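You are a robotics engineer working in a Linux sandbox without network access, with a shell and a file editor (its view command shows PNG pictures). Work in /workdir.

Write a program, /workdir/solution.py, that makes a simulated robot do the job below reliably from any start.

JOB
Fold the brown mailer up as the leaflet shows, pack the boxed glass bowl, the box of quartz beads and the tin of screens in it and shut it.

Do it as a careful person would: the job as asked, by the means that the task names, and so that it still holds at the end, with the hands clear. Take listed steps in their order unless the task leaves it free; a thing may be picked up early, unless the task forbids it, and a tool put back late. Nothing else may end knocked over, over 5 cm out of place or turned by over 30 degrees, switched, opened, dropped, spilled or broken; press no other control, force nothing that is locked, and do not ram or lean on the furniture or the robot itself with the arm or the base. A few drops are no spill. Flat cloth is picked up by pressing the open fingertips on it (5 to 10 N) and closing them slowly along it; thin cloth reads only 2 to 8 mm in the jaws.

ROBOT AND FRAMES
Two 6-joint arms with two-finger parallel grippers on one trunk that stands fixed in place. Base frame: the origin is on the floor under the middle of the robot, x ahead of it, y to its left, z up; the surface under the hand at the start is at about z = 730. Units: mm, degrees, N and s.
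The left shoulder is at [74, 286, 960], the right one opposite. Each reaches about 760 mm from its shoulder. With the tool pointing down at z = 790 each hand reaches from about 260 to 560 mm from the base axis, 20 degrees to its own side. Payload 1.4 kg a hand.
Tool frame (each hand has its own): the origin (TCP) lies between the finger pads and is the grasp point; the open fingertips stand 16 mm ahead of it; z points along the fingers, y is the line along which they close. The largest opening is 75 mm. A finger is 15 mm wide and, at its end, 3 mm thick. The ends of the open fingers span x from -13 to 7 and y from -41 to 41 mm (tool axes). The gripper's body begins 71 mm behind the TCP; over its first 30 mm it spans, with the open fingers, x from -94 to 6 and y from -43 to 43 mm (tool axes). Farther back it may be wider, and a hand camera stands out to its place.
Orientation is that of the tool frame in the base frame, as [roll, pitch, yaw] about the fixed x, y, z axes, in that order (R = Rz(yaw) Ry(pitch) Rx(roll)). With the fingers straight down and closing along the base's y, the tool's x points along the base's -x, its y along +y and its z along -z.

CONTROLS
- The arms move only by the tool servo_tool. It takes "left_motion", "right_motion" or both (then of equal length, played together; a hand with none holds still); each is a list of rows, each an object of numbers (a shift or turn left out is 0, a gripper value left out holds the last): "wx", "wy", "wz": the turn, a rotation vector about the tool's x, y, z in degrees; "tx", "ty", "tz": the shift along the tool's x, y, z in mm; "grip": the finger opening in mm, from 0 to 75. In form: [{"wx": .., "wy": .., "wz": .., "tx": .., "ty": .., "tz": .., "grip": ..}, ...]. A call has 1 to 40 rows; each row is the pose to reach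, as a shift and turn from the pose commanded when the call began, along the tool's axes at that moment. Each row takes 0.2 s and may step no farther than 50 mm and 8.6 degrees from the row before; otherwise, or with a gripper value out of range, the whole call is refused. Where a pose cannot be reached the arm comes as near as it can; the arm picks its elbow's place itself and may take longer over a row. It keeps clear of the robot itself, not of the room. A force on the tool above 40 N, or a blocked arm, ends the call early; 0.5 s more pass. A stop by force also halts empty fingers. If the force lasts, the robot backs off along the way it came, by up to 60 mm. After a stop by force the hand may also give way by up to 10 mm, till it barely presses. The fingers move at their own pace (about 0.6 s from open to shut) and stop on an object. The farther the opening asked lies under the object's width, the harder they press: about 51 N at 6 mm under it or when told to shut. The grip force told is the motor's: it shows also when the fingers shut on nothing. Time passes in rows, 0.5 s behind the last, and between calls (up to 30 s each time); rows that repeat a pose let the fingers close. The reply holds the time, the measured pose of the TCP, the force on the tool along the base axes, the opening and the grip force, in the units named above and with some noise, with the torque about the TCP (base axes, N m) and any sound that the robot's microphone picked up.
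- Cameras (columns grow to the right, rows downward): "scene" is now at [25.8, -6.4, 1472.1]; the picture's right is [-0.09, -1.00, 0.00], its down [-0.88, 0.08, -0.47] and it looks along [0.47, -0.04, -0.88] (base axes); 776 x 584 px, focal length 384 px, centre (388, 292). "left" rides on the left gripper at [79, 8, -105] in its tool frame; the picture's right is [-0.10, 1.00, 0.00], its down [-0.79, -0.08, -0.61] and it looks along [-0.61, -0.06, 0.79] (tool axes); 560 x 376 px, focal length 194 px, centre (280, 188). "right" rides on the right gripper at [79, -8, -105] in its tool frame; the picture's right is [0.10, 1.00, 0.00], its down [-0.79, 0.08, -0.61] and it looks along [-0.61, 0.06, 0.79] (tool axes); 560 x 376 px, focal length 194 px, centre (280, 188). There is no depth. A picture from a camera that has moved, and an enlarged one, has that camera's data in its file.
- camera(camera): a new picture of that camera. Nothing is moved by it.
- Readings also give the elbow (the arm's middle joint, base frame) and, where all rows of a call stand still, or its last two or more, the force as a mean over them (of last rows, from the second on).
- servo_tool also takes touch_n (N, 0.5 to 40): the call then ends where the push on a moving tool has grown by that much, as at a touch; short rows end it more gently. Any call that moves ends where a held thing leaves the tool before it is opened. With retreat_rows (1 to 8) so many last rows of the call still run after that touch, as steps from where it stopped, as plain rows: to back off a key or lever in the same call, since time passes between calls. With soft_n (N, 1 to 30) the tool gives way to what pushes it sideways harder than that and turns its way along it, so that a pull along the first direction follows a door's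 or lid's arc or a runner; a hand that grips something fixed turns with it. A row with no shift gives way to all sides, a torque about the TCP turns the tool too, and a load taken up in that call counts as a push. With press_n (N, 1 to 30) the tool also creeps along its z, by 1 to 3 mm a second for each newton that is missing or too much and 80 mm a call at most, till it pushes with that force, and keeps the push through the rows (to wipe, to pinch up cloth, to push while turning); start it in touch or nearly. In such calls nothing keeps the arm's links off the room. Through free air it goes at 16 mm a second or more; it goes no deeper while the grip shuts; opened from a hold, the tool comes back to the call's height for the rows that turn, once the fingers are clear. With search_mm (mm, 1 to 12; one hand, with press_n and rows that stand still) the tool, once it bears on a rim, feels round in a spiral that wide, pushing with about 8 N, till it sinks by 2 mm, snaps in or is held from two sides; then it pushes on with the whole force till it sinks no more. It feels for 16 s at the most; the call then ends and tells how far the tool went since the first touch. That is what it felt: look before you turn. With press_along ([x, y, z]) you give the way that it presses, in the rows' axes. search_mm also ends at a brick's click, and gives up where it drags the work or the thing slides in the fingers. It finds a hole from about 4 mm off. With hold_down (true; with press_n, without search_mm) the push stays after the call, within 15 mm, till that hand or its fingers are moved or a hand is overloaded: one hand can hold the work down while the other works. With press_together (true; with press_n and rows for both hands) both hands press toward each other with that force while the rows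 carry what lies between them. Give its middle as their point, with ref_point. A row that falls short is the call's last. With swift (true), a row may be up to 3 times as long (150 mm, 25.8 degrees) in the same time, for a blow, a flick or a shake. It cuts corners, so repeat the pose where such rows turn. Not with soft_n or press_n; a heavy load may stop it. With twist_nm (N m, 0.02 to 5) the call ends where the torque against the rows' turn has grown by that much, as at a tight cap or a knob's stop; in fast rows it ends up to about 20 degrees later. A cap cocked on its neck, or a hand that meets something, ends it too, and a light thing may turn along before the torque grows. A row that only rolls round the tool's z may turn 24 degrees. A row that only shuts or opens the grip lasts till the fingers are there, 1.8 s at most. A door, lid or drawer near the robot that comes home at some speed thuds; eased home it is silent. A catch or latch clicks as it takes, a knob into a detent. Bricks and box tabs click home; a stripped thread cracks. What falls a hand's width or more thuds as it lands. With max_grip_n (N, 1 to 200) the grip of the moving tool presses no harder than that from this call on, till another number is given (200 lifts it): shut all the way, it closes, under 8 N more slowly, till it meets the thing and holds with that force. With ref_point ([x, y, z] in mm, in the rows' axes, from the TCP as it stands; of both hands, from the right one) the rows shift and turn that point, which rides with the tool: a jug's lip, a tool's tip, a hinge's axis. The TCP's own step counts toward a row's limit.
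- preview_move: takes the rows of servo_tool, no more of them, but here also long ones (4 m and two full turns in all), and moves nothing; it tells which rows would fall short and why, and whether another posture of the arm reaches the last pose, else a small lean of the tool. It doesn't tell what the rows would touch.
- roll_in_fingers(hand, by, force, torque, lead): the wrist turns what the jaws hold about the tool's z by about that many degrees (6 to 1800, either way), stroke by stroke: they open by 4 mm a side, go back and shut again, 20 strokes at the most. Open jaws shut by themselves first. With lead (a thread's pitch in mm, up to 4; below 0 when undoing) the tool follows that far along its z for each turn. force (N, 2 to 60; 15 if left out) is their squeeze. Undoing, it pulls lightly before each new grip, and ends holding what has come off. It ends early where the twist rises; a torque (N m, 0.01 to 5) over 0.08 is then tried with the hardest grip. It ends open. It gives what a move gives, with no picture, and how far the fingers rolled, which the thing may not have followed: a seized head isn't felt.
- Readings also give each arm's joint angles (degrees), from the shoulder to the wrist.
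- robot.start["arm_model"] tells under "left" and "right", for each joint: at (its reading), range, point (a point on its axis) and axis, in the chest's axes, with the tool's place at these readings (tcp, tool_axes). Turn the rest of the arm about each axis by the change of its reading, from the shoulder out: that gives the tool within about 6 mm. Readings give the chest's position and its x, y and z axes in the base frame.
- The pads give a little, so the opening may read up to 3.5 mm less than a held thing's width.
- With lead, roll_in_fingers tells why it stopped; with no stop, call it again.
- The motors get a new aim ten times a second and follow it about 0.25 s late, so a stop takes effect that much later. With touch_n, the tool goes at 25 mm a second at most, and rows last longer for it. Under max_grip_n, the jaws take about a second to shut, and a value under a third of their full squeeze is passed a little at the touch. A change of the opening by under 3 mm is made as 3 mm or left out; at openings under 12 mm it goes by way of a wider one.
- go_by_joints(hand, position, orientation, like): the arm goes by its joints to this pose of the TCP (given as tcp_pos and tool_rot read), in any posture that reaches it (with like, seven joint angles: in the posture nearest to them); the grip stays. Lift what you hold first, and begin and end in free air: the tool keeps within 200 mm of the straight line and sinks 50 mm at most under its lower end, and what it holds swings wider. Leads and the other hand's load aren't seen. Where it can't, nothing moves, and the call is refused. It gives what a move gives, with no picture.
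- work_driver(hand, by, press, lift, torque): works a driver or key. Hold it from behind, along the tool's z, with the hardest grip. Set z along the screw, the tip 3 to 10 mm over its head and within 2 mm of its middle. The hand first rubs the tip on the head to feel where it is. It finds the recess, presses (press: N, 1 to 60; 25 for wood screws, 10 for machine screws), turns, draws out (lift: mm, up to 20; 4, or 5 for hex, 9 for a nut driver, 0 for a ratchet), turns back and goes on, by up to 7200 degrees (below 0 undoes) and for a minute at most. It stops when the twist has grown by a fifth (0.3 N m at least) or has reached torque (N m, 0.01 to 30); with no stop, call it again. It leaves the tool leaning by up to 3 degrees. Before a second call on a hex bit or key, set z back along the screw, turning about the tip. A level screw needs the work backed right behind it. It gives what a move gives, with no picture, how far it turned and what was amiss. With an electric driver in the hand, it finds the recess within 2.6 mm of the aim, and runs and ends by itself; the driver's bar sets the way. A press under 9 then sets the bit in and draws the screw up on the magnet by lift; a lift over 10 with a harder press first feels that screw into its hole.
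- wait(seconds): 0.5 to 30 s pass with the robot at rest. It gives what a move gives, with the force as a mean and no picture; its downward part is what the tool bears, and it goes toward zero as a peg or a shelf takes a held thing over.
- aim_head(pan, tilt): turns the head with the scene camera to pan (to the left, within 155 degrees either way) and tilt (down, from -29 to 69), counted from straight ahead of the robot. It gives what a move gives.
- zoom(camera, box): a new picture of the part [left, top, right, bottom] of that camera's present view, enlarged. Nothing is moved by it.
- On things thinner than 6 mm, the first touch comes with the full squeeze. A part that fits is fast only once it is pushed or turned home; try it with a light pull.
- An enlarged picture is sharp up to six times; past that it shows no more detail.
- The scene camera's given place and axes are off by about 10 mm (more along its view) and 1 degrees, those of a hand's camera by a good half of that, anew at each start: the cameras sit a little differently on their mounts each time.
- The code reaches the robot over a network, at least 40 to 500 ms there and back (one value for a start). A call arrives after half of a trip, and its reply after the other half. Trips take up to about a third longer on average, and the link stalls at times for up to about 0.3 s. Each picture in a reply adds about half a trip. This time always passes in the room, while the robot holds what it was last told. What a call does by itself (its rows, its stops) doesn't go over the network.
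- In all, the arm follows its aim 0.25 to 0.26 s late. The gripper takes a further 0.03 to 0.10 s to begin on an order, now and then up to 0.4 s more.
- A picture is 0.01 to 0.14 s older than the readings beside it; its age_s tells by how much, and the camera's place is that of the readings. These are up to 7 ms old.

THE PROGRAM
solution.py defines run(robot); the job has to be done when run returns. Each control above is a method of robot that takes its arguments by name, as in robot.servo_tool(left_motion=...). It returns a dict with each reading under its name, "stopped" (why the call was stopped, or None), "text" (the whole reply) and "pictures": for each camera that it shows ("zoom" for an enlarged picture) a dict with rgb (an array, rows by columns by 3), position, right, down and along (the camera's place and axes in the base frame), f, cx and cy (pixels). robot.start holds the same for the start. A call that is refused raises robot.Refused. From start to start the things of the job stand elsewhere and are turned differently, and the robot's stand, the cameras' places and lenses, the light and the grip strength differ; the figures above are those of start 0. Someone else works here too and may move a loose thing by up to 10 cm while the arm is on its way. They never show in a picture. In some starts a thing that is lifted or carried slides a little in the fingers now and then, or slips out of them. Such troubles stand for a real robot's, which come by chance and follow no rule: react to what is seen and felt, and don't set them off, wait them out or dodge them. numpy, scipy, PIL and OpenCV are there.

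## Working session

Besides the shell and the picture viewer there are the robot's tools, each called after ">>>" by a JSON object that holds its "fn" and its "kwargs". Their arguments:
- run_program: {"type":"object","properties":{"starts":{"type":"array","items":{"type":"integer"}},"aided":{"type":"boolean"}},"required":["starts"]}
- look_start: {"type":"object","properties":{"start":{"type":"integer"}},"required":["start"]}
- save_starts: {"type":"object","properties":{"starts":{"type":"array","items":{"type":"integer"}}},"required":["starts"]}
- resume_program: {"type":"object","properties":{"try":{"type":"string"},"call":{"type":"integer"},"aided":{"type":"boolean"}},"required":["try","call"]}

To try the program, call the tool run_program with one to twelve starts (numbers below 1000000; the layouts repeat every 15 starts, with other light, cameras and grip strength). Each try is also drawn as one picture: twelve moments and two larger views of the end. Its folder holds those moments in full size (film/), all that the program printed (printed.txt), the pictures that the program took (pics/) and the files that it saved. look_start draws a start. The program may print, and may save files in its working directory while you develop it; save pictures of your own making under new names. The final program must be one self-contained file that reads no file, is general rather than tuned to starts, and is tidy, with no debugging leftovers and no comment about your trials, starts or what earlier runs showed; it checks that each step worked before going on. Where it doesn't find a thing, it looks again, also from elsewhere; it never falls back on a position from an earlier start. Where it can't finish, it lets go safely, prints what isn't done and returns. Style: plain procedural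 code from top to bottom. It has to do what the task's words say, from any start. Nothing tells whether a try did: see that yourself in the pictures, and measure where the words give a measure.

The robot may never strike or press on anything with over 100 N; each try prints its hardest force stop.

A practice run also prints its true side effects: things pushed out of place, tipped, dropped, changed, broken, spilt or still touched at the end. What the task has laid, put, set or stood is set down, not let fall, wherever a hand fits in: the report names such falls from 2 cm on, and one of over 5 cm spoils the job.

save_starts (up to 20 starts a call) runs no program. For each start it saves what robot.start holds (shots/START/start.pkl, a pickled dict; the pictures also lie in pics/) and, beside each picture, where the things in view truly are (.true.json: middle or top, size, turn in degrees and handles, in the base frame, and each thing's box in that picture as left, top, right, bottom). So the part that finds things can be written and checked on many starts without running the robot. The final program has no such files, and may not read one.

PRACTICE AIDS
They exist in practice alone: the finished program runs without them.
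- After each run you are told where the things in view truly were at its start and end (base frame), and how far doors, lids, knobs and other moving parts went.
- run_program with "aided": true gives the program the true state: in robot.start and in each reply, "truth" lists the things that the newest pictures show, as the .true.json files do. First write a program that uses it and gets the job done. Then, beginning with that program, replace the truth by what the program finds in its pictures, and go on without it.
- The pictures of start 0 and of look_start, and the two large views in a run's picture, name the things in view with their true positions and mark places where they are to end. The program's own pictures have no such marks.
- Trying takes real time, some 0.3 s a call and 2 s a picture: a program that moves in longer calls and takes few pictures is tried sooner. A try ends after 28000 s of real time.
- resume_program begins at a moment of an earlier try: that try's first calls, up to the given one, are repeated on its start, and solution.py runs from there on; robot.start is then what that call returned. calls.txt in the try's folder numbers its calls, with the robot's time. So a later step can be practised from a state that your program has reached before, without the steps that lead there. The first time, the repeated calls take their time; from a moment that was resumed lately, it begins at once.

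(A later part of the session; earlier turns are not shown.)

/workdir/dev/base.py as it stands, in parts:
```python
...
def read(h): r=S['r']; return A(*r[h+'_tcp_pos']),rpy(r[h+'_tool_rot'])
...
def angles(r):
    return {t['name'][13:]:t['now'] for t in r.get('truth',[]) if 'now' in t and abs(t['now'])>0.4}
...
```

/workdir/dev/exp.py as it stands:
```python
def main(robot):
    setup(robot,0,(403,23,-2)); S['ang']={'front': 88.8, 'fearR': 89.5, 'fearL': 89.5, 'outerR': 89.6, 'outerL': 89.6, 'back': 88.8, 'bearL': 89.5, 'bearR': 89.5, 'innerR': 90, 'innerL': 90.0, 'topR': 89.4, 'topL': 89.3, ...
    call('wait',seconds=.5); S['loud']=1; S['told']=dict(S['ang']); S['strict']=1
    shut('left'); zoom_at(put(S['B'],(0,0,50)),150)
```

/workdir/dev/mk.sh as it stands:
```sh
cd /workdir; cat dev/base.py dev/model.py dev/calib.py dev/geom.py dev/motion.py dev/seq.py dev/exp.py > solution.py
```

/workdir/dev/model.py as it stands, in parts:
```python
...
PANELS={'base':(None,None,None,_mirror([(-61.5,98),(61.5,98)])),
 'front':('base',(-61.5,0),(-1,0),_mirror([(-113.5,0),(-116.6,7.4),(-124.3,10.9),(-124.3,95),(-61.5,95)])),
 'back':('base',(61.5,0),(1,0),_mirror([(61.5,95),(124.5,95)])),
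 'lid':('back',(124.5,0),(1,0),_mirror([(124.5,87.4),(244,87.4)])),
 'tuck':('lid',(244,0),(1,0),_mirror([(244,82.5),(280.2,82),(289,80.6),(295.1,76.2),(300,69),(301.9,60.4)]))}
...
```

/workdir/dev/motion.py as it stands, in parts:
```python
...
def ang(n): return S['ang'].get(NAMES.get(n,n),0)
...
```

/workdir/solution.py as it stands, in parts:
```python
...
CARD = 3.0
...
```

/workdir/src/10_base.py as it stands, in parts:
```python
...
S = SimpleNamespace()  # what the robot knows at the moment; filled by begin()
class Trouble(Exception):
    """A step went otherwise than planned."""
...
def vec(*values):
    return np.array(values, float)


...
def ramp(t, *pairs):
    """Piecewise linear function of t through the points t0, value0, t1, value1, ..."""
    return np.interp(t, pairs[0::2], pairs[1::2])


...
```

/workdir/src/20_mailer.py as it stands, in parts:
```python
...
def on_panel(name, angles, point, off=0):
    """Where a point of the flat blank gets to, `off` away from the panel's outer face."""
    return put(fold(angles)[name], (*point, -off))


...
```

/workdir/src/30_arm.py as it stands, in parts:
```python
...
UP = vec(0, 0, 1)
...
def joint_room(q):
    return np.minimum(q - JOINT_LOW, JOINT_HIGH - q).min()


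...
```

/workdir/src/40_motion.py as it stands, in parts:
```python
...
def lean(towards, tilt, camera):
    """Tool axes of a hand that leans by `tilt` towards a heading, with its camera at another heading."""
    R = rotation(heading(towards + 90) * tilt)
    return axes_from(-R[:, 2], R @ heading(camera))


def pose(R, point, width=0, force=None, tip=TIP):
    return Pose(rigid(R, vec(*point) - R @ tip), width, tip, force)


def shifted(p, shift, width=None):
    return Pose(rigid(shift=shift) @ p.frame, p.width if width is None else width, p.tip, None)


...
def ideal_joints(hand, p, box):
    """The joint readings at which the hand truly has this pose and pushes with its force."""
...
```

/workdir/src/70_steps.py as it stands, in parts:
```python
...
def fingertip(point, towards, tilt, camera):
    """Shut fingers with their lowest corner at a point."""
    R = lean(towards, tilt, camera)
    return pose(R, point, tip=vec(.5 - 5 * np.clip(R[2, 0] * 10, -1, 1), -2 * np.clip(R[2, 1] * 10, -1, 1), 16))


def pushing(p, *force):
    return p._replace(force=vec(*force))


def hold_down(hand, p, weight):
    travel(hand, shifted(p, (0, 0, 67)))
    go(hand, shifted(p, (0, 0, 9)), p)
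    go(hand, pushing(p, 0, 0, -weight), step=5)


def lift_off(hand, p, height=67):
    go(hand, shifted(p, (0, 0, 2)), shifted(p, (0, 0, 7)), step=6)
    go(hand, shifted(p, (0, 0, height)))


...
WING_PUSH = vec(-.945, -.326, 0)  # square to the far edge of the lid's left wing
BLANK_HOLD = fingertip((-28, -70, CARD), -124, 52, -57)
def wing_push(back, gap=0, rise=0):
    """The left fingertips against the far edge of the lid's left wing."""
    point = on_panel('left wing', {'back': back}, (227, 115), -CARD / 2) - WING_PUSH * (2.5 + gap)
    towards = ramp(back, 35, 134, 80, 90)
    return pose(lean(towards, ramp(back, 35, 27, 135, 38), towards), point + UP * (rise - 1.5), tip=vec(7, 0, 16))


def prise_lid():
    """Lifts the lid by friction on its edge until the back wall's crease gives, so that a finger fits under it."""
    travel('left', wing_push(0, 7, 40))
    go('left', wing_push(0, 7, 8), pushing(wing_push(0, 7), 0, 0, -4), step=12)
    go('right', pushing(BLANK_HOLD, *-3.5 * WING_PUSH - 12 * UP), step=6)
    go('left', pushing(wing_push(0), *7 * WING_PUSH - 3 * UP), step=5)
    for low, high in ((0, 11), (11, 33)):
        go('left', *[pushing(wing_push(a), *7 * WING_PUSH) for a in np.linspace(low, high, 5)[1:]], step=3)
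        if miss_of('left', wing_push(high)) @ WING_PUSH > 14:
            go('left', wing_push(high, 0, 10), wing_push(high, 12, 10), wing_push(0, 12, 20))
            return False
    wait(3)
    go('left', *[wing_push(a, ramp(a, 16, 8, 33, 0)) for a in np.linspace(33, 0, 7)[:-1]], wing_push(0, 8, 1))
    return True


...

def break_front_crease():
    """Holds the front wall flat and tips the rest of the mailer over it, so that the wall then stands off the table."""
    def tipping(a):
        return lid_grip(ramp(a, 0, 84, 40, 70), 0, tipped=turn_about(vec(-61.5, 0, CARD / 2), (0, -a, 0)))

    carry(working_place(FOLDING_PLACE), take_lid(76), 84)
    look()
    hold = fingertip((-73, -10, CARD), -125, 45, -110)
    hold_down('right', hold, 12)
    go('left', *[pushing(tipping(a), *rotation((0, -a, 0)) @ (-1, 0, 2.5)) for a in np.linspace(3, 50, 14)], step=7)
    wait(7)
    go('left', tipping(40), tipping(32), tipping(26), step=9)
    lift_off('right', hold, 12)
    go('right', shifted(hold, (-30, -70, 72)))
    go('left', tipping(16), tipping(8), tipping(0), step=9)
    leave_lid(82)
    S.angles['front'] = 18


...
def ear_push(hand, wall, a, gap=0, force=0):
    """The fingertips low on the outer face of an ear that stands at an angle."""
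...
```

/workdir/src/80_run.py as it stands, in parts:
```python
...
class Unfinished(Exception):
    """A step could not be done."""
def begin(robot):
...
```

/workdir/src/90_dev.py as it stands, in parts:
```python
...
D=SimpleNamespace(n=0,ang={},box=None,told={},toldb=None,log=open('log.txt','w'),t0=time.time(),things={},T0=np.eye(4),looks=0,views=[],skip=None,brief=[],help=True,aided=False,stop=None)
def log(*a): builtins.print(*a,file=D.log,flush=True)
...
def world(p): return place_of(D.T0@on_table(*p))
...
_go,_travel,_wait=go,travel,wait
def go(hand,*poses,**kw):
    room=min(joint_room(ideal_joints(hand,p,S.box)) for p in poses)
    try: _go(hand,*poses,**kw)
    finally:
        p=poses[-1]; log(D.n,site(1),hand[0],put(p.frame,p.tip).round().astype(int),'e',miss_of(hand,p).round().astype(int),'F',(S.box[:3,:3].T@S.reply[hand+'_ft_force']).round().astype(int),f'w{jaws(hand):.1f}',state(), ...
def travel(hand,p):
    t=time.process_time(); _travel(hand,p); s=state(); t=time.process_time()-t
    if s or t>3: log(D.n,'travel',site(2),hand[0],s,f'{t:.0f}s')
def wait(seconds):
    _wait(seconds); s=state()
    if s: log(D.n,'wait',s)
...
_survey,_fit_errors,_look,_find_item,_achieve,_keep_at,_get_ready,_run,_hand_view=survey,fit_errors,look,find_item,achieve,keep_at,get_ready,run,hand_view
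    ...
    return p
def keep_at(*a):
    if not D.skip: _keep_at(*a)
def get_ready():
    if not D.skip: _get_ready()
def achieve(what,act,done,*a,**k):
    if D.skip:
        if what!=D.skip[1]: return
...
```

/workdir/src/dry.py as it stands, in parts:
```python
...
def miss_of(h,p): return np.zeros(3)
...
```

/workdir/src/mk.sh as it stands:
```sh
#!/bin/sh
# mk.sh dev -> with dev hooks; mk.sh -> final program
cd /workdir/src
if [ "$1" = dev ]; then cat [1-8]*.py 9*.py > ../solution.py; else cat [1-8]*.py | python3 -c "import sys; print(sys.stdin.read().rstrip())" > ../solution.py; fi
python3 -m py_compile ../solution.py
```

```bash
cd /workdir; python3 - <<'E'
import re
s=open('src/70_steps.py').read()
a=s.index('def prise_lid():'); b=s.index('def break_front_crease')
new='''def prise_lid(hold, force):
    """Lifts the lid by friction on its edge until the back wall's crease gives, so that a finger fits under it."""
    travel('left', wing_push(0, 7, 40))
    go('left', wing_push(0, 7, 8), pushing(wing_push(0, 7), 0, 0, -4), step=12)
    go('right', pushing(hold, *-force / 2 * WING_PUSH - 14 * UP), step=6)
    go('left', pushing(wing_push(0), *force * WING_PUSH - 3 * UP), step=6)
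    go('left', *[pushing(wing_push(a), *ramp(a, 26, force, 38, 6) * WING_PUSH) for a in range(2, 39, 2)], step=7)
    if miss_of('left', wing_push(38)) @ WING_PUSH > 16:
        go('left', wing_push(38, 0, 10), wing_push(38, 12, 10), wing_push(0, 12, 20))
        return False
    wait(3)
    go('left', *[wing_push(a, ramp(a, 16, 8, 38, 0)) for a in np.linspace(38, 0, 7)[:-1]], wing_push(0, 10, 1))
    return True


def break_back_crease():
    """The right hand holds the blank as near to the line of the push as it reaches."""
    holds = [fingertip((20, y, CARD), -118, 45, -85) for y in (44, 15, -15, -45)]
    hold = next((p for p in holds if joint_room(ideal_joints('right', p, S.box)) > 7), BLANK_HOLD)
    hold_down('right', hold, 14)
    broken = any(prise_lid(hold, force) for force in (10, 12, 8.5))
    go('right', pushing(hold, 0, 0, -8))
    lift_off('right', hold)
    if not broken:
        raise Trouble('the finger slipped off the lid')


def raise_back_wall():
    def push(a):
        return pushing(wing_push(a, 0, -15), *WING_PUSH * ramp(a, 30, 6, 60, 3, 135, 1.3) - UP * ramp(a, 90, 0, 135, 1.3))

    start = max(6, S.angles['back'] - 9)
    if S.angles['back'] < 9:
        break_back_crease()
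    else:
        travel('left', shifted(wing_push(start, 12, -12), (10, 50, 15)))
        go('left', wing_push(start, 12, -12))
    hold_down('right', BLANK_HOLD, 12)
    go('left', push(start), step=5)
    go('left', *map(push, np.arange(start + 3, 135, 4)), step=10)
    wait(9)
    go('left', *[wing_push(a, 0, -15) for a in range(130, 60, -10)], shifted(wing_push(70, 5), (10, 70, 20)))
    S.angles['back'] = 80
    lift_off('right', BLANK_HOLD)


'''
open('src/70_steps.py','w').write(s[:a]+new+s[b:])
E
cat > src/95_exp.py <<'E'
D.skip=('083_start15','raise the back wall'); D.stop='crease the front wall'
E
sh src/mk.sh dev
```

```text
(no output)
```

>>> {"fn": "resume_program", "kwargs": {"try": "083_start15", "call": 115, "aided": true}}

```text
start 15: the program ran to its end; ended at 222 s after 0 calls; force stops 0; side effects: none; picture: runs/084_start15/film.png
truly, at the start (base frame, mm): brown mailer middle [441.0, 68.0, 731.0], turned -83.0 degrees; boxed glass bowl middle [322.0, -175.0, 742.0], turned 13.0 degrees; brown mailer inside top [445.0, 68.0, 733.0], turned -83.0 degrees; box of quartz beads middle [299.0, -296.0, 739.0], turned -43.0 degrees; tin of screens middle [421.0, -313.0, 739.0], turned -63.0 degrees; brown mailer front wall middle [349.0, 57.0, 731.0], turned to 0.0 degrees (shut 90.0, open 0.0); brown mailer right front ear middle [364.0, -65.0, 731.0], turned to -0.0 degrees (shut 90.0, open 0.0); brown mailer left front ear middle [336.0, 178.0, 731.0], turned to -0.0 degrees (shut 90.0, open 0.0); brown mailer right inner wall middle [464.0, -130.0, 731.0], turned to 0.0 degrees (shut 90.0, open 0.0); brown mailer right outer wall middle [456.0, -62.0, 731.0], turned to 0.0 degrees (shut 90.0, open 0.0); brown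 mailer right wall top middle [460.0, -96.0, 731.0], turned to 0.0 degrees (shut 90.0, open 0.0); brown mailer left outer wall middle [426.0, 197.0, 731.0], turned to 0.0 degrees (shut 90.0, open 0.0); brown mailer left wall top middle [422.0, 231.0, 731.0], turned to 0.0 degrees (shut 90.0, open 0.0); brown mailer back wall middle [534.0, 78.0, 731.0], turned to -0.0 degrees (shut 90.0, open 0.0); brown mailer left inner wall middle [418.0, 265.0, 731.0], turned to 0.0 degrees (shut 90.0, open 0.0); mailer leaflet middle [649.0, -285.0, 863.0], turned -90.0 degrees
truly, at the end (base frame, mm): brown mailer middle [383.0, 130.0, 732.0], turned -80.0 degrees; boxed glass bowl middle [384.0, -419.0, 742.0], turned 1.0 degrees; brown mailer inside top [387.0, 130.0, 733.0], turned -80.0 degrees; box of quartz beads middle [299.0, -296.0, 739.0], turned -43.0 degrees; tin of screens middle [421.0, -313.0, 739.0], turned -63.0 degrees; brown mailer right inner wall middle [417.0, -66.0, 732.0], turned to 0.0 degrees (shut 90.0, open 0.0); brown mailer left inner wall middle [349.0, 326.0, 732.0], turned to 0.0 degrees (shut 90.0, open 0.0); brown mailer right wall top middle [411.0, -33.0, 732.0], turned to 0.0 degrees (shut 90.0, open 0.0); brown mailer left wall top middle [355.0, 292.0, 732.0], turned to 0.1 degrees (shut 90.0, open 0.0); brown mailer left outer wall middle [361.0, 258.0, 732.0], turned to -0.0 degrees (shut 90.0, open 0.0); brown mailer right outer wall middle [405.0, 2.0, 732.0], turned to 0.0 degrees (shut 90.0, open 0.0); brown mailer right front ear middle [313.0, -6.0, 732.0], turned to 0.0 degrees (shut 90.0, open 0.0); brown mailer left front ear middle [272.0, 235.0, 732.0], turned to 0.1 degrees (shut 90.0, open 0.0); brown mailer left back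 ear middle [453.0, 266.0, 732.0], turned to 0.1 degrees (shut 90.0, open 0.0); brown mailer right back ear middle [494.0, 25.0, 732.0], turned to 0.5 degrees (shut 90.0, open 0.0); brown mailer front wall middle [292.0, 114.0, 732.0], turned to 0.2 degrees (shut 90.0, open 0.0)
truly, parts that move: brown mailer front wall turns from 90 (shut) to 0 (open) degrees: 0 at the start, 0 to 0.2 on the way, 0.2 at the end; brown mailer right front ear turns from 90 (shut) to 0 (open) degrees: -0 at the start, -0 to -0 on the way, 0 at the end; brown mailer left front ear turns from 90 (shut) to 0 (open) degrees: -0 at the start, -0 to 0.1 on the way, 0.1 at the end; brown mailer right inner wall turns from 90 (shut) to 0 (open) degrees: 0 at the start, 0 to 0 on the way, 0 at the end; brown mailer right outer wall turns from 90 (shut) to 0 (open) degrees: 0 at the start, 0 to 0 on the way, 0 at the end; brown mailer right wall top turns from 90 (shut) to 0 (open) degrees: 0 at the start, 0 to 0 on the way, 0 at the end; brown mailer left outer wall turns from 90 (shut) to 0 (open) degrees: 0 at the start, 0 to 0 on the way, -0 at the end; brown mailer left wall top turns from 90 (shut) to 0 (open) degrees: 0 at the start, 0 to 0.1 on the way, 0.1 at the end
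ile "solution.py", line 1892, in run
    begin(robot)
    ~~~~~^^^^^^^
  File "solution.py", line 1771, in begin
    S.start_view = {hand: hand_picture(hand, robot.start['pictures'][hand]) for hand in HANDS}
                                             ~~~~~~~~~~~~~~~~~~~~~~~^^^^^^
KeyError: 'left'
```

```bash
cd /workdir; python3 - <<'E'
s=open('src/90_dev.py').read()
s=s.replace("def keep_at(*a):","_begin=begin\ndef begin(robot):\n    if not D.skip: return _begin(robot)\n    S.robot,S.reply=robot,robot.start; S.__dict__.update(angles={n:0 for n in PANELS},loose=set())\ndef keep_at(*a):")
s=s.replace("def get_ready():\n    if not D.skip: _get_ready()","def get_ready():\n    if not D.skip: _get_ready()\n_ear_push=ear_push\ndef ear_push(*a,**k): return None if D.skip else _ear_push(*a,**k)")
open('src/90_dev.py','w').write(s)
E
sh src/mk.sh dev
```

```text
(no output)
```

>>> {"fn": "resume_program", "kwargs": {"try": "083_start15", "call": 115, "aided": true}}

```text
start 15: the program ran to its end; ended at 520 s after 110 calls; force stops 0; side effects: none; picture: runs/085_start15/film.png
truly, at the start (base frame, mm): brown mailer middle [441.0, 68.0, 731.0], turned -83.0 degrees; boxed glass bowl middle [322.0, -175.0, 742.0], turned 13.0 degrees; brown mailer inside top [445.0, 68.0, 733.0], turned -83.0 degrees; box of quartz beads middle [299.0, -296.0, 739.0], turned -43.0 degrees; tin of screens middle [421.0, -313.0, 739.0], turned -63.0 degrees; brown mailer front wall middle [349.0, 57.0, 731.0], turned to 0.0 degrees (shut 90.0, open 0.0); brown mailer right front ear middle [364.0, -65.0, 731.0], turned to -0.0 degrees (shut 90.0, open 0.0); brown mailer left front ear middle [336.0, 178.0, 731.0], turned to -0.0 degrees (shut 90.0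, open 0.0); brown mailer right inner wall middle [464.0, -130.0, 731.0], turned to 0.0 degrees (shut 90.0, open 0.0); brown mailer right outer wall middle [456.0, -62.0, 731.0], turned to 0.0 degrees (shut 90.0, open 0.0); brown mailer right wall top middle [460.0, -96.0, 731.0], turned to 0.0 degrees (shut 90.0, open 0.0); brown mailer left outer wall middle [426.0, 197.0, 731.0], turned to 0.0 degrees (shut 90.0, open 0.0); brown mailer left wall top middle [422.0, 231.0, 731.0], turned to 0.0 degrees (shut 90.0, open 0.0); brown mailer back wall middle [534.0, 78.0, 731.0], turned to -0.0 degrees (shut 90.0, open 0.0); brown mailer left inner wall middle [418.0, 265.0, 731.0], turned to 0.0 degrees (shut 90.0, open 0.0); mailer leaflet middle [649.0, -285.0, 863.0], turned -90.0 degrees
truly, at the end (base frame, mm): brown mailer middle [349.0, 114.0, 731.0], turned -73.0 degrees; boxed glass bowl middle [384.0, -419.0, 742.0], turned 1.0 degrees; brown mailer inside top [352.0, 115.0, 733.0], turned -73.0 degrees; box of quartz beads middle [299.0, -296.0, 739.0], turned -43.0 degrees; tin of screens middle [421.0, -313.0, 739.0], turned -63.0 degrees; brown mailer left lid wing middle [398.0, 245.0, 851.0], turned to 5.7 degrees (shut 90.0, open 0.0); brown mailer left inner wall middle [290.0, 304.0, 732.0], turned to -0.0 degrees (shut 90.0, open 0.0); brown mailer right inner wall middle [408.0, -76.0, 732.0], turned to -0.0 degrees (shut 90.0, open 0.0); brown mailer right lid wing middle [465.0, 34.0, 851.0], turned to 1.1 degrees (shut 90.0, open 0.0); brown mailer left wall top middle [300.0, 271.0, 732.0], turned to 0.0 degrees (shut 90.0, open 0.0); brown mailer right wall top middle [397.0, -44.0, 732.0], turned to -0.0 degrees (shut 90.0, open 0.0);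 brown mailer left outer wall middle [310.0, 238.0, 732.0], turned to 0.0 degrees (shut 90.0, open 0.0); brown mailer right outer wall middle [387.0, -10.0, 732.0], turned to 0.1 degrees (shut 90.0, open 0.0); brown mailer left back ear middle [381.0, 252.0, 760.0], turned to 0.1 degrees (shut 90.0, open 0.0); brown mailer right back ear middle [454.0, 18.0, 760.0], turned to 0.3 degrees (shut 90.0, open 0.0); brown mailer right front ear middle [297.0, -30.0, 732.0], turned to 0.1 degrees (shut 90.0, open 0.0)
truly, parts that move: brown mailer front wall turns from 90 (shut) to 0 (open) degrees: 0 at the start, 0 to 0.2 on the way, 0.2 at the end; brown mailer right front ear turns from 90 (shut) to 0 (open) degrees: -0 at the start, -0 to 0.2 on the way, 0.1 at the end; brown mailer left front ear turns from 90 (shut) to 0 (open) degrees: -0 at the start, -0 to 0.1 on the way, 0.1 at the end; brown mailer right inner wall turns from 90 (shut) to 0 (open) degrees: 0 at the start, 0 to 0 on the way, -0 at the end; brown mailer right outer wall turns from 90 (shut) to 0 (open) degrees: 0 at the start, 0 to 0.2 on the way, 0.1 at the end; brown mailer right wall top turns from 90 (shut) to 0 (open) degrees: 0 at the start, 0 to 0 on the way, -0 at the end; brown mailer left outer wall turns from 90 (shut) to 0 (open) degrees: 0 at the start, 0 to 0.3 on the way, 0 at the end; brown mailer left wall top turns from 90 (shut) to 0 (open) degrees: 0 at the start, 0 to 0.1 on the way, 0 at the end
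While trying to raise the back wall: the finger slipped off the lid | Not done: could not raise the back wall, nor do what follows it.
```

```bash
cd /workdir; sed 's/  */ /g' $(ls -d runs/* | tail -1)/log.txt | cut -c1-150 | head -40
```

```text
STEP 115 raise the back wall clock 222 real 8 cpu 1 [385. 125.8 9.2]
TRY 1 raise the back wall
116 travel hold_down:1132<break_back_crease:1344 r box[385 126 9] 0s
117 hold_down:1133 r [20 44 3] e [ 0 -1 1] F [-4 -4 2] w0.0 
118 hold_down:1134 r [20 44 3] e [-3 -4 -6] F [-3 -3 19] w0.0 
120 prise_lid:1328 l [236 118 0] e [-4 2 0] F [2 1 9] w0.0 
121 prise_lid:1329 r [20 44 3] e [ 2 -4 -5] F [-5 -3 18] w0.0 box[387 127 9] 
122 prise_lid:1330 l [229 116 0] e [-4 1 -1] F [11 5 8] w0.0 
123 prise_lid:1331 l [194 116 102] e [-27 -8 -7] F [ 6 -1 -2] w0.0 
124 prise_lid:1333 l [241 120 20] e [-1 -2 2] F [-9 0 2] w0.0 
126 prise_lid:1328 l [236 118 0] e [-4 1 0] F [-1 -1 9] w0.0 
127 prise_lid:1329 r [20 44 3] e [ 8 -3 -3] F [-2 0 10] w0.0 
128 prise_lid:1330 l [229 116 0] e [-4 -1 -1] F [8 7 9] w0.0 
129 prise_lid:1331 l [194 116 102] e [-28 -8 -7] F [-5 0 0] w0.0 box[361 108 11] 
130 prise_lid:1333 l [241 120 20] e [ 0 -1 1] F [ 7 -1 0] w0.0 
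132 prise_lid:1328 l [236 118 0] e [-5 1 0] F [ 3 0 11] w0.0 
133 prise_lid:1329 r [20 44 3] e [10 -7 -5] F [ 0 1 11] w0.0 
134 prise_lid:1330 l [229 116 0] e [-3 -1 -1] F [1 6 9] w0.0 
135 prise_lid:1331 l [194 116 102] e [-27 -8 -7] F [ 0 0 -1] w0.0 
136 prise_lid:1333 l [241 120 20] e [-2 -1 1] F [-9 1 2] w0.0 
137 break_back_crease:1346 r [20 44 3] e [ 7 -4 -3] F [3 0 4] w0.0 
138 lift_off:1138 r [20 44 10] e [ 1 -1 -2] F [ 0 1 -4] w0.0 box[355 106 12] 
139 lift_off:1139 r [20 44 70] e [ 1 0 -2] F [ 0 -1 -2] w0.0 
PRINT 139 While trying to raise the back wall: the finger slipped off the lid
140 let_go:1788 l [231 128 75] e [ 0 1 -2] F [ 8 -2 -1] w0.0 
141 let_go:1788 r [ 9 23 115] e [ 2 2 -2] F [ 2 3 -2] w0.0 
LOOK 1 145 ok e [-0.2 -0.3 0.4] back=0-0 1s 
TRY 2 raise the back wall
147 hold_down:1133 r [20 44 3] e [ 0 -2 2] F [0 0 2] w0.0 
148 hold_down:1134 r [20 44 3] e [-3 -6 -6] F [-4 -4 22] w0.0 
150 prise_lid:1328 l [236 118 0] e [-4 3 0] F [-5 2 9] w0.0 
151 prise_lid:1329 r [20 44 3] e [ 2 -6 -4] F [-6 -3 17] w0.0 
152 prise_lid:1330 l [229 116 0] e [-4 1 -1] F [10 6 10] w0.0 
153 prise_lid:1331 l [194 116 102] e [-27 -7 -7] F [-2 0 -1] w0.0 
154 prise_lid:1333 l [241 120 20] e [-2 0 0] F [-4 1 1] w0.0 box[356 107 12] 
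156 prise_lid:1328 l [236 118 0] e [-3 1 0] F [-6 2 9] w0.0 
157 prise_lid:1329 r [20 44 3] e [ 2 -5 -4] F [-6 -4 16] w0.0 
158 prise_lid:1330 l [229 116 0] e [-5 -1 -2] F [11 8 10] w0.0 
159 prise_lid:1331 l [194 116 102] e [-27 -7 -8] F [ 5 -1 -1] w0.0 lid=2 
160 prise_lid:1333 l [241 120 20] e [-1 1 1] F [-7 1 1] w0.0 
```

```bash
cd /workdir; sed 's/  */ /g' runs/085_start15/log.txt | cut -c1-140 | tail -n +41 | grep -v "1328\|1329\|1333\|lift_off\|let_go\|1133"
```

```text
164 prise_lid:1330 l [229 116 0] e [-2 2 -1] F [3 6 8] w0.0 
165 prise_lid:1331 l [194 116 102] e [-7 1 -5] F [ 4 2 -2] w0.0 back=17 Lw=16 lid=31 
167 prise_lid:1336 l [239 119 1] e [0 0 1] F [-5 0 3] w0.0 back=1 Lw=3 lid=9 
168 break_back_crease:1346 r [20 44 3] e [ 1 -3 -3] F [1 0 8] w0.0 
173 hold_down:1134 r [-28 -70 3] e [-4 -3 -5] F [-1 -1 9] w0.0 
174 raise_back_wall:1363 l [228 116 2] e [5 1 0] F [ 7 4 -1] w0.0 lid=12 
176 raise_back_wall:1364 l [-49 116 106] e [-3 0 -1] F [5 0 0] w0.0 back=116 Lw=8 lid=30 box[350 110 16] 
178 raise_back_wall:1366 l [135 187 176] e [0 1 0] F [-6 -1 -2] w0.0 back=61 Lw=6 
LOOK 2 183 WRONG e [-0.1 -0.7 0.1] back=61+13 lid=16-16 Lw=6-6 1s 
TRY 3 raise the back wall
185 raise_back_wall:1361 l [177 120 119] e [ 1 -1 1] F [0 1 2] w0.0 
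188 hold_down:1134 r [-28 -70 3] e [-3 -4 -5] F [-4 -2 16] w0.0 
189 raise_back_wall:1363 l [165 116 116] e [-17 -4 -4] F [5 0 0] w0.0 
190 raise_back_wall:1364 l [-45 116 110] e [-4 0 -2] F [3 2 2] w0.0 back=121 lid=23 
192 raise_back_wall:1366 l [135 187 176] e [0 2 0] F [-4 0 -3] w0.0 back=69 lid=17 
LOOK 3 197 WRONG e [0. 0. 0.2] back=69+14 lid=17-17 Lw=6-6 0s 
TRY 4 raise the back wall
199 raise_back_wall:1361 l [158 120 131] e [ 1 -1 1] F [-1 1 2] w0.0 
202 hold_down:1134 r [-28 -70 3] e [-4 -3 -5] F [-5 -3 14] w0.0 
203 raise_back_wall:1363 l [147 116 128] e [-12 -2 -2] F [ 5 -1 0] w0.0 
204 raise_back_wall:1364 l [-45 116 110] e [-3 0 0] F [4 1 0] w0.0 back=121 lid=23 
206 raise_back_wall:1366 l [135 187 176] e [ 0 -2 -1] F [-4 -1 -1] w0.0 back=69 lid=17 
LOOK 4 211 WRONG e [0.5 0.2 0.5] back=69+14 lid=17-17 Lw=6-6 0s 
TRY 5 raise the back wall
213 raise_back_wall:1361 l [158 120 131] e [-1 0 0] F [-3 1 1] w0.0 
216 hold_down:1134 r [-28 -70 3] e [-3 -3 -5] F [-4 -3 12] w0.0 
217 raise_back_wall:1363 l [147 116 128] e [-13 -3 -3] F [ 6 0 -2] w0.0 
218 raise_back_wall:1364 l [-45 116 110] e [-3 1 -2] F [4 0 0] w0.0 back=121 lid=23 
220 raise_back_wall:1366 l [135 187 176] e [ 1 0 -1] F [-5 -1 -2] w0.0 back=69 lid=17 
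LOOK 5 225 WRONG e [-0.2 -0.2 0.5] back=69+14 lid=17-17 Lw=6-6 0s 
PRINT 225 Not done: could not raise the back wall, nor do what follows it.
END 225 clock 520 real 554 cpu 6 {'Rfe': 0, 'Ri': 0, 'Rt': 0, 'Ro': 0, 'front': 0, 'Rbe': 0, 'Li': 0, 'Lt': 0, 'Lfe': 0, 'Lo': 0, 'Lbe': 0, 
```

```bash
cd /workdir; cat > src/95_exp.py <<'E'
D.skip=('083_start15','raise the back wall'); D.stop='crease the front wall'
def vp(v,back,gap=0,rise=0):
    R=lean(*v); point=on_panel('left wing',{'back':back},(227,115),-CARD/2)
    corners=[vec(x,y,16) for x in(7,-6) for y in(2.3,-2.3)]
    lead=max(corners,key=lambda c:(R@c)@(WING_PUSH*.5-UP))
    return pose(R,point-WING_PUSH*gap+UP*(rise-1.5),tip=lead)
def hh(): return on_panel('left wing',D.ang,(227,115),-1.5)[2]
def raise_back_wall():
    hold=fingertip((20,44,CARD),-118,45,-85)
    hold_down('right',hold,12)
    _go('right',pushing(hold,*-2*WING_PUSH-12*UP),step=6)
    for v in [(134,27,134),(109,27,109),(115,27,199),(120,27,155),(134,6,134),(115,12,199)]:
        N=7; room=min(joint_room(ideal_joints('left',pushing(vp(v,a),*N*WING_PUSH),S.box)) for a in(0,24))
        if room<1: log('VAR',v,'no room',room); continue
        _travel('left',vp(v,0,9,40))
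        _go('left',vp(v,0,9,8),pushing(vp(v,0,9),0,0,-4),step=12)
        _go('left',pushing(vp(v,0,2),*N*WING_PUSH-3*UP),step=7); out=[miss_of('left',vp(v,0)).round(1)]
        for lo,hi in((0,12),(12,24)):
            _go('left',*[pushing(vp(v,a,2),*N*WING_PUSH) for a in np.linspace(lo,hi,4)[1:]],step=14); out+=['|',round(hh(),1)]
            for k in range(2):
                _wait(1.0); out+=[round(hh(),1)]
            out+=[[D.ang[k] for k in('back','lid','left wing')],miss_of('left',vp(v,hi)).round(1)]
            if hh()<6: break
        log('VAR',v,round(room),*out,world(D.box))
        _go('left',vp(v,hi,0,6),vp(v,hi,14,6),vp(v,0,14,20))
    raise Unfinished('exp')
E
sh src/mk.sh dev
```

```text
(no output)
```

>>> {"fn": "resume_program", "kwargs": {"try": "083_start15", "call": 115, "aided": true}}

```text
start 15: the program ran to its end; ended at 291 s after 41 calls; force stops 0; side effects: spares mailer is still touched; picture: runs/086_start15/film.png
truly, at the start (base frame, mm): brown mailer middle [441.0, 68.0, 731.0], turned -83.0 degrees; boxed glass bowl middle [322.0, -175.0, 742.0], turned 13.0 degrees; brown mailer inside top [445.0, 68.0, 733.0], turned -83.0 degrees; box of quartz beads middle [299.0, -296.0, 739.0], turned -43.0 degrees; tin of screens middle [421.0, -313.0, 739.0], turned -63.0 degrees; brown mailer front wall middle [349.0, 57.0, 731.0], turned to 0.0 degrees (shut 90.0, open 0.0); brown mailer right front ear middle [364.0, -65.0, 731.0], turned to -0.0 degrees (shut 90.0, open 0.0); brown mailer left front ear middle [336.0, 178.0, 731.0], turned to -0.0 degrees (shut 90.0, open 0.0); brown mailer right inner wall middle [464.0, -130.0, 731.0], turned to 0.0 degrees (shut 90.0, open 0.0); brown mailer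 right outer wall middle [456.0, -62.0, 731.0], turned to 0.0 degrees (shut 90.0, open 0.0); brown mailer right wall top middle [460.0, -96.0, 731.0], turned to 0.0 degrees (shut 90.0, open 0.0); brown mailer left outer wall middle [426.0, 197.0, 731.0], turned to 0.0 degrees (shut 90.0, open 0.0); brown mailer left wall top middle [422.0, 231.0, 731.0], turned to 0.0 degrees (shut 90.0, open 0.0); brown mailer back wall middle [534.0, 78.0, 731.0], turned to -0.0 degrees (shut 90.0, open 0.0); brown mailer left inner wall middle [418.0, 265.0, 731.0], turned to 0.0 degrees (shut 90.0, open 0.0); mailer leaflet middle [649.0, -285.0, 863.0], turned -90.0 degrees
truly, at the end (base frame, mm): brown mailer middle [383.0, 130.0, 731.0], turned -80.0 degrees; boxed glass bowl middle [384.0, -419.0, 742.0], turned 1.0 degrees; brown mailer inside top [387.0, 131.0, 733.0], turned -80.0 degrees; box of quartz beads middle [299.0, -296.0, 739.0], turned -43.0 degrees; brown mailer left lid wing middle [548.0, 270.0, 732.0], turned to 0.1 degrees (shut 90.0, open 0.0); brown mailer back wall middle [475.0, 146.0, 732.0], turned to 0.6 degrees (shut 90.0, open 0.0); brown mailer left outer wall middle [362.0, 259.0, 732.0], turned to 0.0 degrees (shut 90.0, open 0.0); brown mailer left back ear middle [453.0, 266.0, 732.0], turned to 0.1 degrees (shut 90.0, open 0.0); brown mailer front wall middle [292.0, 115.0, 732.0], turned to 0.2 degrees (shut 90.0, open 0.0); brown mailer left wall top middle [356.0, 293.0, 732.0], turned to 0.1 degrees (shut 90.0, open 0.0); brown mailer tuck flap middle [652.0, 176.0, 732.0], turned to 0.5 degrees (shut 90.0, open 0.0); brown mailer left front ear middle [273.0, 236.0, 732.0], turned to 0.1 degrees (shut 90.0, open 0.0); brown mailer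 lid middle [565.0, 161.0, 732.0], turned to -0.8 degrees (shut 90.0, open 0.0); brown mailer left inner wall middle [350.0, 327.0, 732.0], turned to 0.0 degrees (shut 90.0, open 0.0); brown mailer right outer wall middle [405.0, 2.0, 731.0], turned to 0.0 degrees (shut 90.0, open 0.0); brown mailer right back ear middle [494.0, 25.0, 732.0], turned to 0.4 degrees (shut 90.0, open 0.0)
truly, parts that move: brown mailer front wall turns from 90 (shut) to 0 (open) degrees: 0 at the start, 0 to 0.2 on the way, 0.2 at the end; brown mailer right front ear turns from 90 (shut) to 0 (open) degrees: -0 at the start, -0 to -0 on the way, 0 at the end; brown mailer left front ear turns from 90 (shut) to 0 (open) degrees: -0 at the start, -0 to 0.1 on the way, 0.1 at the end; brown mailer right inner wall turns from 90 (shut) to 0 (open) degrees: 0 at the start, 0 to 0 on the way, 0 at the end; brown mailer right outer wall turns from 90 (shut) to 0 (open) degrees: 0 at the start, 0 to 0 on the way, 0 at the end; brown mailer right wall top turns from 90 (shut) to 0 (open) degrees: 0 at the start, 0 to 0 on the way, 0 at the end; brown mailer left outer wall turns from 90 (shut) to 0 (open) degrees: 0 at the start, 0 to 0 on the way, 0 at the end; brown mailer left wall top turns from 90 (shut) to 0 (open) degrees: 0 at the start, 0 to 0.1 on the way, 0.1 at the end
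Not done: could not exp, nor do what follows it.
```

```bash
cd /workdir; sed 's/  */ /g' $(ls -d runs/* | tail -1)/log.txt | cut -c1-220 | head -40
```

```text
STEP 115 raise the back wall clock 222 real 10 cpu 1 [385. 125.8 9.2]
TRY 1 raise the back wall
116 travel hold_down:1132<fold_walls:1835 r box[385 126 9] 0s
117 hold_down:1133 r [20 44 3] e [ 0 -1 0] F [-4 -4 2] w0.0 
118 hold_down:1134 r [20 44 3] e [-2 -3 -5] F [-3 -4 17] w0.0 
VAR (134, 27, 134) 43 [ 0.6 3.2 -0.7] | 28.3 28.3 28.3 [5.6, 4.9, 4.2] [-2.4 0.5 -5.6] | 1.7 1.7 1.7 [0.5, -0.7, 0.1] [-29.2 -8. -8.3] [385.4 126.3 8.9]
VAR (109, 27, 109) 29 [ 0.2 0.2 -0.2] | 30.4 30.4 30.6 [6.2, 5.3, 3.9] [-1.3 -1. -3.7] | 63.8 64.0 64.2 [13.5, 12.1, 8.6] [-1.8 -1.3 -2.9] [385.4 126.5 8.9]
VAR (115, 27, 199) 16 [2.4 0.6 0.3] | 1.9 1.9 1.9 [0.0, -0.1, 1.3] [-24.6 -7.4 -1.9] [385.4 126.5 8.9]
VAR (120, 27, 155) 25 [3. 0.6 1. ] | 29.9 29.9 29.9 [6.1, 5.1, 3.8] [-1.1 -1.9 -3.4] | 1.9 1.9 1.9 [0.6, -0.8, 0.1] [-27.7 -7.1 -3.6] [385.4 126.5 8.9]
VAR (134, 6, 134) no room -22.61859006016035
VAR (115, 12, 199) no room -20.354244960104175
PRINT 156 Not done: could not exp, nor do what follows it.
END 156 clock 291 real 112 cpu 1 {'Rfe': 0, 'Ri': 0, 'Rt': 0, 'Ro': 0, 'front': 0, 'Rbe': 0, 'Li': 0, 'Lt': 0, 'Lfe': 0, 'Lo': 0, 'Lbe': 0, 'back': 1, 'Lw': 0, 'lid': -1, 'tuck': 0, 'Rw': 0}
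```

```bash
cd /workdir; python3 - <<'E'
s=open('src/95_exp.py').read()
a=s.index("    for v in [(134")
s=s[:a]+'''    for v in [(109,27,109),(100,27,100),(90,27,90),(109,27,95),(100,27,118)]:
      for N in (5.5,4.5,3.5):
        room=min(joint_room(ideal_joints('left',pushing(vp(v,a),*N*WING_PUSH),S.box)) for a in(0,24))
        if room<1: log('VAR',v,'no room',room); break
        if N==5.5: _travel('left',vp(v,0,9,30))
        _go('left',vp(v,0,9,8),pushing(vp(v,0,9),0,0,-4),step=12)
        _go('left',pushing(vp(v,0,2),*N*WING_PUSH-3*UP),step=7); out=[miss_of('left',vp(v,0)).round(1)]
        hi=25
        _go('left',*[pushing(vp(v,a,2),*N*WING_PUSH) for a in np.linspace(0,hi,7)[1:]],step=14); h=hh()
        log('VAR',v,N,round(room),*out,round(h,1),[D.ang[k] for k in('back','lid','left wing')],miss_of('left',vp(v,hi)).round(1),world(D.box))
        _go('left',vp(v,hi,0,6),vp(v,hi,14,6),vp(v,0,14,20))
        if h<6: break
    raise Unfinished('exp')
'''
open('src/95_exp.py','w').write(s)
E
sh src/mk.sh dev
```

```text
(no output)
```

>>> {"fn": "resume_program", "kwargs": {"try": "083_start15", "call": 115, "aided": true}}

```text
start 15: the program ran to its end; ended at 278 s after 33 calls; force stops 0; side effects: spares mailer is still touched; picture: runs/087_start15/film.png
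truly, at the start (base frame, mm): brown mailer middle [441.0, 68.0, 731.0], turned -83.0 degrees; boxed glass bowl middle [322.0, -175.0, 742.0], turned 13.0 degrees; brown mailer inside top [445.0, 68.0, 733.0], turned -83.0 degrees; box of quartz beads middle [299.0, -296.0, 739.0], turned -43.0 degrees; tin of screens middle [421.0, -313.0, 739.0], turned -63.0 degrees; brown mailer front wall middle [349.0, 57.0, 731.0], turned to 0.0 degrees (shut 90.0, open 0.0); brown mailer right front ear middle [364.0, -65.0, 731.0], turned to -0.0 degrees (shut 90.0, open 0.0); brown mailer left front ear middle [336.0, 178.0, 731.0], turned to -0.0 degrees (shut 90.0, open 0.0); brown mailer right inner wall middle [464.0, -130.0, 731.0], turned to 0.0 degrees (shut 90.0, open 0.0); brown mailer right outer wall middle [456.0, -62.0, 731.0], turned to 0.0 degrees (shut 90.0, open 0.0); brown mailer right wall top middle [460.0, -96.0, 731.0], turned to 0.0 degrees (shut 90.0, open 0.0); brown mailer left outer wall middle [426.0, 197.0, 731.0], turned to 0.0 degrees (shut 90.0, open 0.0); brown mailer left wall top middle [422.0, 231.0, 731.0], turned to 0.0 degrees (shut 90.0, open 0.0); brown mailer back wall middle [534.0, 78.0, 731.0], turned to -0.0 degrees (shut 90.0, open 0.0); brown mailer left inner wall middle [418.0, 265.0, 731.0], turned to 0.0 degrees (shut 90.0, open 0.0); mailer leaflet middle [649.0, -285.0, 863.0], turned -90.0 degrees
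truly, at the end (base frame, mm): brown mailer middle [384.0, 131.0, 731.0], turned -80.0 degrees; boxed glass bowl middle [384.0, -419.0, 742.0], turned 1.0 degrees; brown mailer inside top [388.0, 131.0, 733.0], turned -80.0 degrees; box of quartz beads middle [299.0, -296.0, 739.0], turned -43.0 degrees; brown mailer left lid wing middle [548.0, 271.0, 732.0], turned to 1.0 degrees (shut 90.0, open 0.0); brown mailer back wall middle [476.0, 146.0, 731.0], turned to 0.0 degrees (shut 90.0, open 0.0); brown mailer left outer wall middle [362.0, 259.0, 732.0], turned to 0.0 degrees (shut 90.0, open 0.0); brown mailer left back ear middle [454.0, 267.0, 732.0], turned to 0.1 degrees (shut 90.0, open 0.0); brown mailer front wall middle [292.0, 115.0, 732.0], turned to 0.2 degrees (shut 90.0, open 0.0); brown mailer tuck flap middle [652.0, 176.0, 732.0], turned to 0.1 degrees (shut 90.0, open 0.0); brown mailer left wall top middle [356.0, 293.0, 732.0], turned to 0.1 degrees (shut 90.0, open 0.0); brown mailer lid middle [566.0, 162.0, 732.0], turned to 0.3 degrees (shut 90.0, open 0.0); brown mailer left front ear middle [273.0, 236.0, 732.0], turned to 0.1 degrees (shut 90.0, open 0.0); brown mailer left inner wall middle [350.0, 327.0, 732.0], turned to 0.0 degrees (shut 90.0, open 0.0); brown mailer right outer wall middle [406.0, 3.0, 731.0], turned to 0.0 degrees (shut 90.0, open 0.0); brown mailer right back ear middle [495.0, 25.0, 732.0], turned to 0.4 degrees (shut 90.0, open 0.0)
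truly, parts that move: brown mailer front wall turns from 90 (shut) to 0 (open) degrees: 0 at the start, 0 to 0.2 on the way, 0.2 at the end; brown mailer right front ear turns from 90 (shut) to 0 (open) degrees: -0 at the start, -0 to -0 on the way, 0 at the end; brown mailer left front ear turns from 90 (shut) to 0 (open) degrees: -0 at the start, -0 to 0.1 on the way, 0.1 at the end; brown mailer right inner wall turns from 90 (shut) to 0 (open) degrees: 0 at the start, 0 to 0 on the way, 0 at the end; brown mailer right outer wall turns from 90 (shut) to 0 (open) degrees: 0 at the start, 0 to 0 on the way, 0 at the end; brown mailer right wall top turns from 90 (shut) to 0 (open) degrees: 0 at the start, 0 to 0 on the way, 0 at the end; brown mailer left outer wall turns from 90 (shut) to 0 (open) degrees: 0 at the start, 0 to 0 on the way, 0 at the end; brown mailer left wall top turns from 90 (shut) to 0 (open) degrees: 0 at the start, 0 to 0.1 on the way, 0.1 at the end
Not done: could not exp, nor do what follows it.
```

```bash
cd /workdir; grep VAR $(ls -d runs/* | tail -1)/log.txt | sed 's/  */ /g' | cut -c1-220 | head -40
```

```text
VAR (109, 27, 109) 5.5 29 [ 1.6 3.7 -0.1] 65.2 [14.2, 11.4, 9.1] [-1.2 0.7 -4. ] [385.4 126.5 8.9]
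VAR (109, 27, 109) 4.5 29 [ 2.3 2.1 -0.3] 2.1 [0.5, -0.7, 0.8] [-17.6 -4.3 -5.1] [385.4 126.5 8.9]
VAR (100, 27, 100) 5.5 22 [1.7 2.4 0.1] 1.4 [0.4, -0.7, -0.1] [-23.1 -6. -4.2] [385.6 126.7 9. ]
VAR (90, 27, 90) 5.5 10 [ 0.7 -0.6 0.2] 1.5 [0.4, -0.6, -0.1] [-22.1 -4.2 -3.4] [385.6 126.9 9. ]
VAR (109, 27, 95) 5.5 33 [ 0.7 1.4 -0.7] 1.4 [0.3, -0.5, -0.1] [-22. -4.5 -7.5] [385.6 127.1 8.9]
VAR (100, 27, 118) 5.5 8 [ 1.5 -6.4 0.8] 2.5 [0.0, 0.3, 1.0] [-19.6 -6.4 -3.8] [385.6 127.1 8.9]
```

```bash
cd /workdir; python3 - <<'E'
s=open('src/95_exp.py').read()
s=s.replace("R=lean(*v);","R=lean(*v[:3]); w=v[3];")
s=s.replace("    return pose(R,point-WING_PUSH*gap+UP*(rise-1.5),tip=lead)","    if w: lead=vec(7,-np.sign(R[:,1]@WING_PUSH)*w/2,16)\n    return pose(R,point-WING_PUSH*gap+UP*(rise-1.5),w,tip=lead)")
s=s.replace("[(109,27,109),(100,27,100),(90,27,90),(109,27,95),(100,27,118)]","[(114,27,114,0),(119,27,119,0),(114,22,114,0),(95,28,115,75),(95,28,125,75),(95,22,108,75)]")
open('src/95_exp.py','w').write(s)
E
sh src/mk.sh dev
```

```text
(no output)
```

>>> {"fn": "resume_program", "kwargs": {"try": "083_start15", "call": 115, "aided": true}}

```text
start 15: the program ran to its end; ended at 315 s after 58 calls; force stops 0; side effects: spares mailer is still touched; picture: runs/088_start15/film.png
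truly, at the start (base frame, mm): brown mailer middle [441.0, 68.0, 731.0], turned -83.0 degrees; boxed glass bowl middle [322.0, -175.0, 742.0], turned 13.0 degrees; brown mailer inside top [445.0, 68.0, 733.0], turned -83.0 degrees; box of quartz beads middle [299.0, -296.0, 739.0], turned -43.0 degrees; tin of screens middle [421.0, -313.0, 739.0], turned -63.0 degrees; brown mailer front wall middle [349.0, 57.0, 731.0], turned to 0.0 degrees (shut 90.0, open 0.0); brown mailer right front ear middle [364.0, -65.0, 731.0], turned to -0.0 degrees (shut 90.0, open 0.0); brown mailer left front ear middle [336.0, 178.0, 731.0], turned to -0.0 degrees (shut 90.0, open 0.0); brown mailer right inner wall middle [464.0, -130.0, 731.0], turned to 0.0 degrees (shut 90.0, open 0.0); brown mailer right outer wall middle [456.0, -62.0, 731.0], turned to 0.0 degrees (shut 90.0, open 0.0); brown mailer right wall top middle [460.0, -96.0, 731.0], turned to 0.0 degrees (shut 90.0, open 0.0); brown mailer left outer wall middle [426.0, 197.0, 731.0], turned to 0.0 degrees (shut 90.0, open 0.0); brown mailer left wall top middle [422.0, 231.0, 731.0], turned to 0.0 degrees (shut 90.0, open 0.0); brown mailer back wall middle [534.0, 78.0, 731.0], turned to -0.0 degrees (shut 90.0, open 0.0); brown mailer left inner wall middle [418.0, 265.0, 731.0], turned to 0.0 degrees (shut 90.0, open 0.0); mailer leaflet middle [649.0, -285.0, 863.0], turned -90.0 degrees
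truly, at the end (base frame, mm): brown mailer middle [384.0, 131.0, 731.0], turned -80.0 degrees; boxed glass bowl middle [384.0, -419.0, 742.0], turned 1.0 degrees; brown mailer inside top [388.0, 131.0, 733.0], turned -80.0 degrees; box of quartz beads middle [299.0, -296.0, 739.0], turned -43.0 degrees; brown mailer left lid wing middle [548.0, 271.0, 732.0], turned to 0.3 degrees (shut 90.0, open 0.0); brown mailer back wall middle [476.0, 146.0, 731.0], turned to 0.0 degrees (shut 90.0, open 0.0); brown mailer left outer wall middle [362.0, 259.0, 732.0], turned to 0.0 degrees (shut 90.0, open 0.0); brown mailer lid middle [566.0, 162.0, 732.0], turned to 0.1 degrees (shut 90.0, open 0.0); brown mailer left back ear middle [454.0, 267.0, 732.0], turned to 0.1 degrees (shut 90.0, open 0.0); brown mailer front wall middle [293.0, 115.0, 732.0], turned to 0.2 degrees (shut 90.0, open 0.0); brown mailer left wall top middle [356.0, 293.0, 732.0], turned to 0.1 degrees (shut 90.0, open 0.0); brown mailer tuck flap middle [652.0, 176.0, 732.0], turned to 0.6 degrees (shut 90.0, open 0.0); brown mailer left front ear middle [273.0, 236.0, 732.0], turned to 0.1 degrees (shut 90.0, open 0.0); brown mailer left inner wall middle [351.0, 327.0, 732.0], turned to 0.0 degrees (shut 90.0, open 0.0); brown mailer right outer wall middle [406.0, 3.0, 731.0], turned to 0.0 degrees (shut 90.0, open 0.0); brown mailer right back ear middle [495.0, 25.0, 732.0], turned to 0.5 degrees (shut 90.0, open 0.0)
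truly, parts that move: brown mailer front wall turns from 90 (shut) to 0 (open) degrees: 0 at the start, 0 to 0.2 on the way, 0.2 at the end; brown mailer right front ear turns from 90 (shut) to 0 (open) degrees: -0 at the start, -0 to -0 on the way, 0 at the end; brown mailer left front ear turns from 90 (shut) to 0 (open) degrees: -0 at the start, -0 to 0.1 on the way, 0.1 at the end; brown mailer right inner wall turns from 90 (shut) to 0 (open) degrees: 0 at the start, 0 to 0 on the way, 0 at the end; brown mailer right outer wall turns from 90 (shut) to 0 (open) degrees: 0 at the start, 0 to 0 on the way, 0 at the end; brown mailer right wall top turns from 90 (shut) to 0 (open) degrees: 0 at the start, 0 to 0 on the way, 0 at the end; brown mailer left outer wall turns from 90 (shut) to 0 (open) degrees: 0 at the start, 0 to 0 on the way, 0 at the end; brown mailer left wall top turns from 90 (shut) to 0 (open) degrees: 0 at the start, 0 to 0.1 on the way, 0.1 at the end
Not done: could not exp, nor do what follows it.
```

```bash
cd /workdir; grep "VAR\|STOP\|PRINT" $(ls -d runs/* | tail -1)/log.txt | sed 's/  */ /g' | cut -c1-220 | head -40
```

```text
VAR (114, 27, 114, 0) 5.5 33 [ 1.5 3.6 -0.3] 65.5 [14.2, 11.5, 9.4] [-1.4 0.3 -3.9] [385.4 126.3 8.9]
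VAR (114, 27, 114, 0) 4.5 33 [ 1.3 1. -0.2] 2.4 [0.0, 0.3, 0.8] [-18.2 -4. -5. ] [385.4 126.3 8.9]
VAR (119, 27, 119, 0) 5.5 36 [ 0.8 2. -0.3] 65.7 [14.2, 11.6, 9.6] [-1.5 0.1 -4.5] [385.4 126.3 8.9]
VAR (119, 27, 119, 0) 4.5 36 [ 1.8 2.6 -0.1] 2.3 [0.5, -0.6, 0.9] [-17.8 -4.3 -5.5] [385.4 126.5 8.9]
VAR (114, 22, 114, 0) 5.5 25 [ 1.8 1.5 -0.3] 65.8 [14.4, 11.6, 8.6] [-0.6 -0.8 -4.2] [385.6 126.5 8.9]
VAR (114, 22, 114, 0) 4.5 25 [ 2.1 1.6 -0.3] 2.5 [1.0, -1.4, 1.3] [-10.4 -3.1 -4.3] [385.6 126.5 8.9]
VAR (95, 28, 115, 75) 5.5 24 [ 0.2 1. -0.1] 65.9 [14.1, 12.0, 9.1] [-0.8 -0.5 -3.8] [385.6 126.7 9. ]
VAR (95, 28, 115, 75) 4.5 24 [ 2. 1.8 -0. ] 65.3 [14.5, 11.3, 7.9] [ 0.2 0.2 -3.9] [385.6 126.7 9. ]
VAR (95, 28, 115, 75) 3.5 25 [2.1 2.3 0.2] 2.0 [0.9, -1.4, 0.9] [-12.7 -1.2 -5.1] [385.6 126.9 9. ]
VAR (95, 28, 125, 75) 5.5 20 [3.3 0.4 0.4] 65.0 [14.1, 11.7, 8.1] [ 0.7 -1.2 -4.4] [385.8 127.1 8.9]
VAR (95, 28, 125, 75) 4.5 21 [2. 0.9 0.1] 2.0 [0.0, 0.2, 0.3] [-12.7 -3.3 -4.4] [385.8 127.1 8.9]
VAR (95, 22, 108, 75) 5.5 23 [ 1. 2.6 -0.5] 1.8 [0.0, 0.1, 0.3] [-23.3 -5.3 -7.4] [386. 127.1 8.8]
PRINT 173 Not done: could not exp, nor do what follows it.
```

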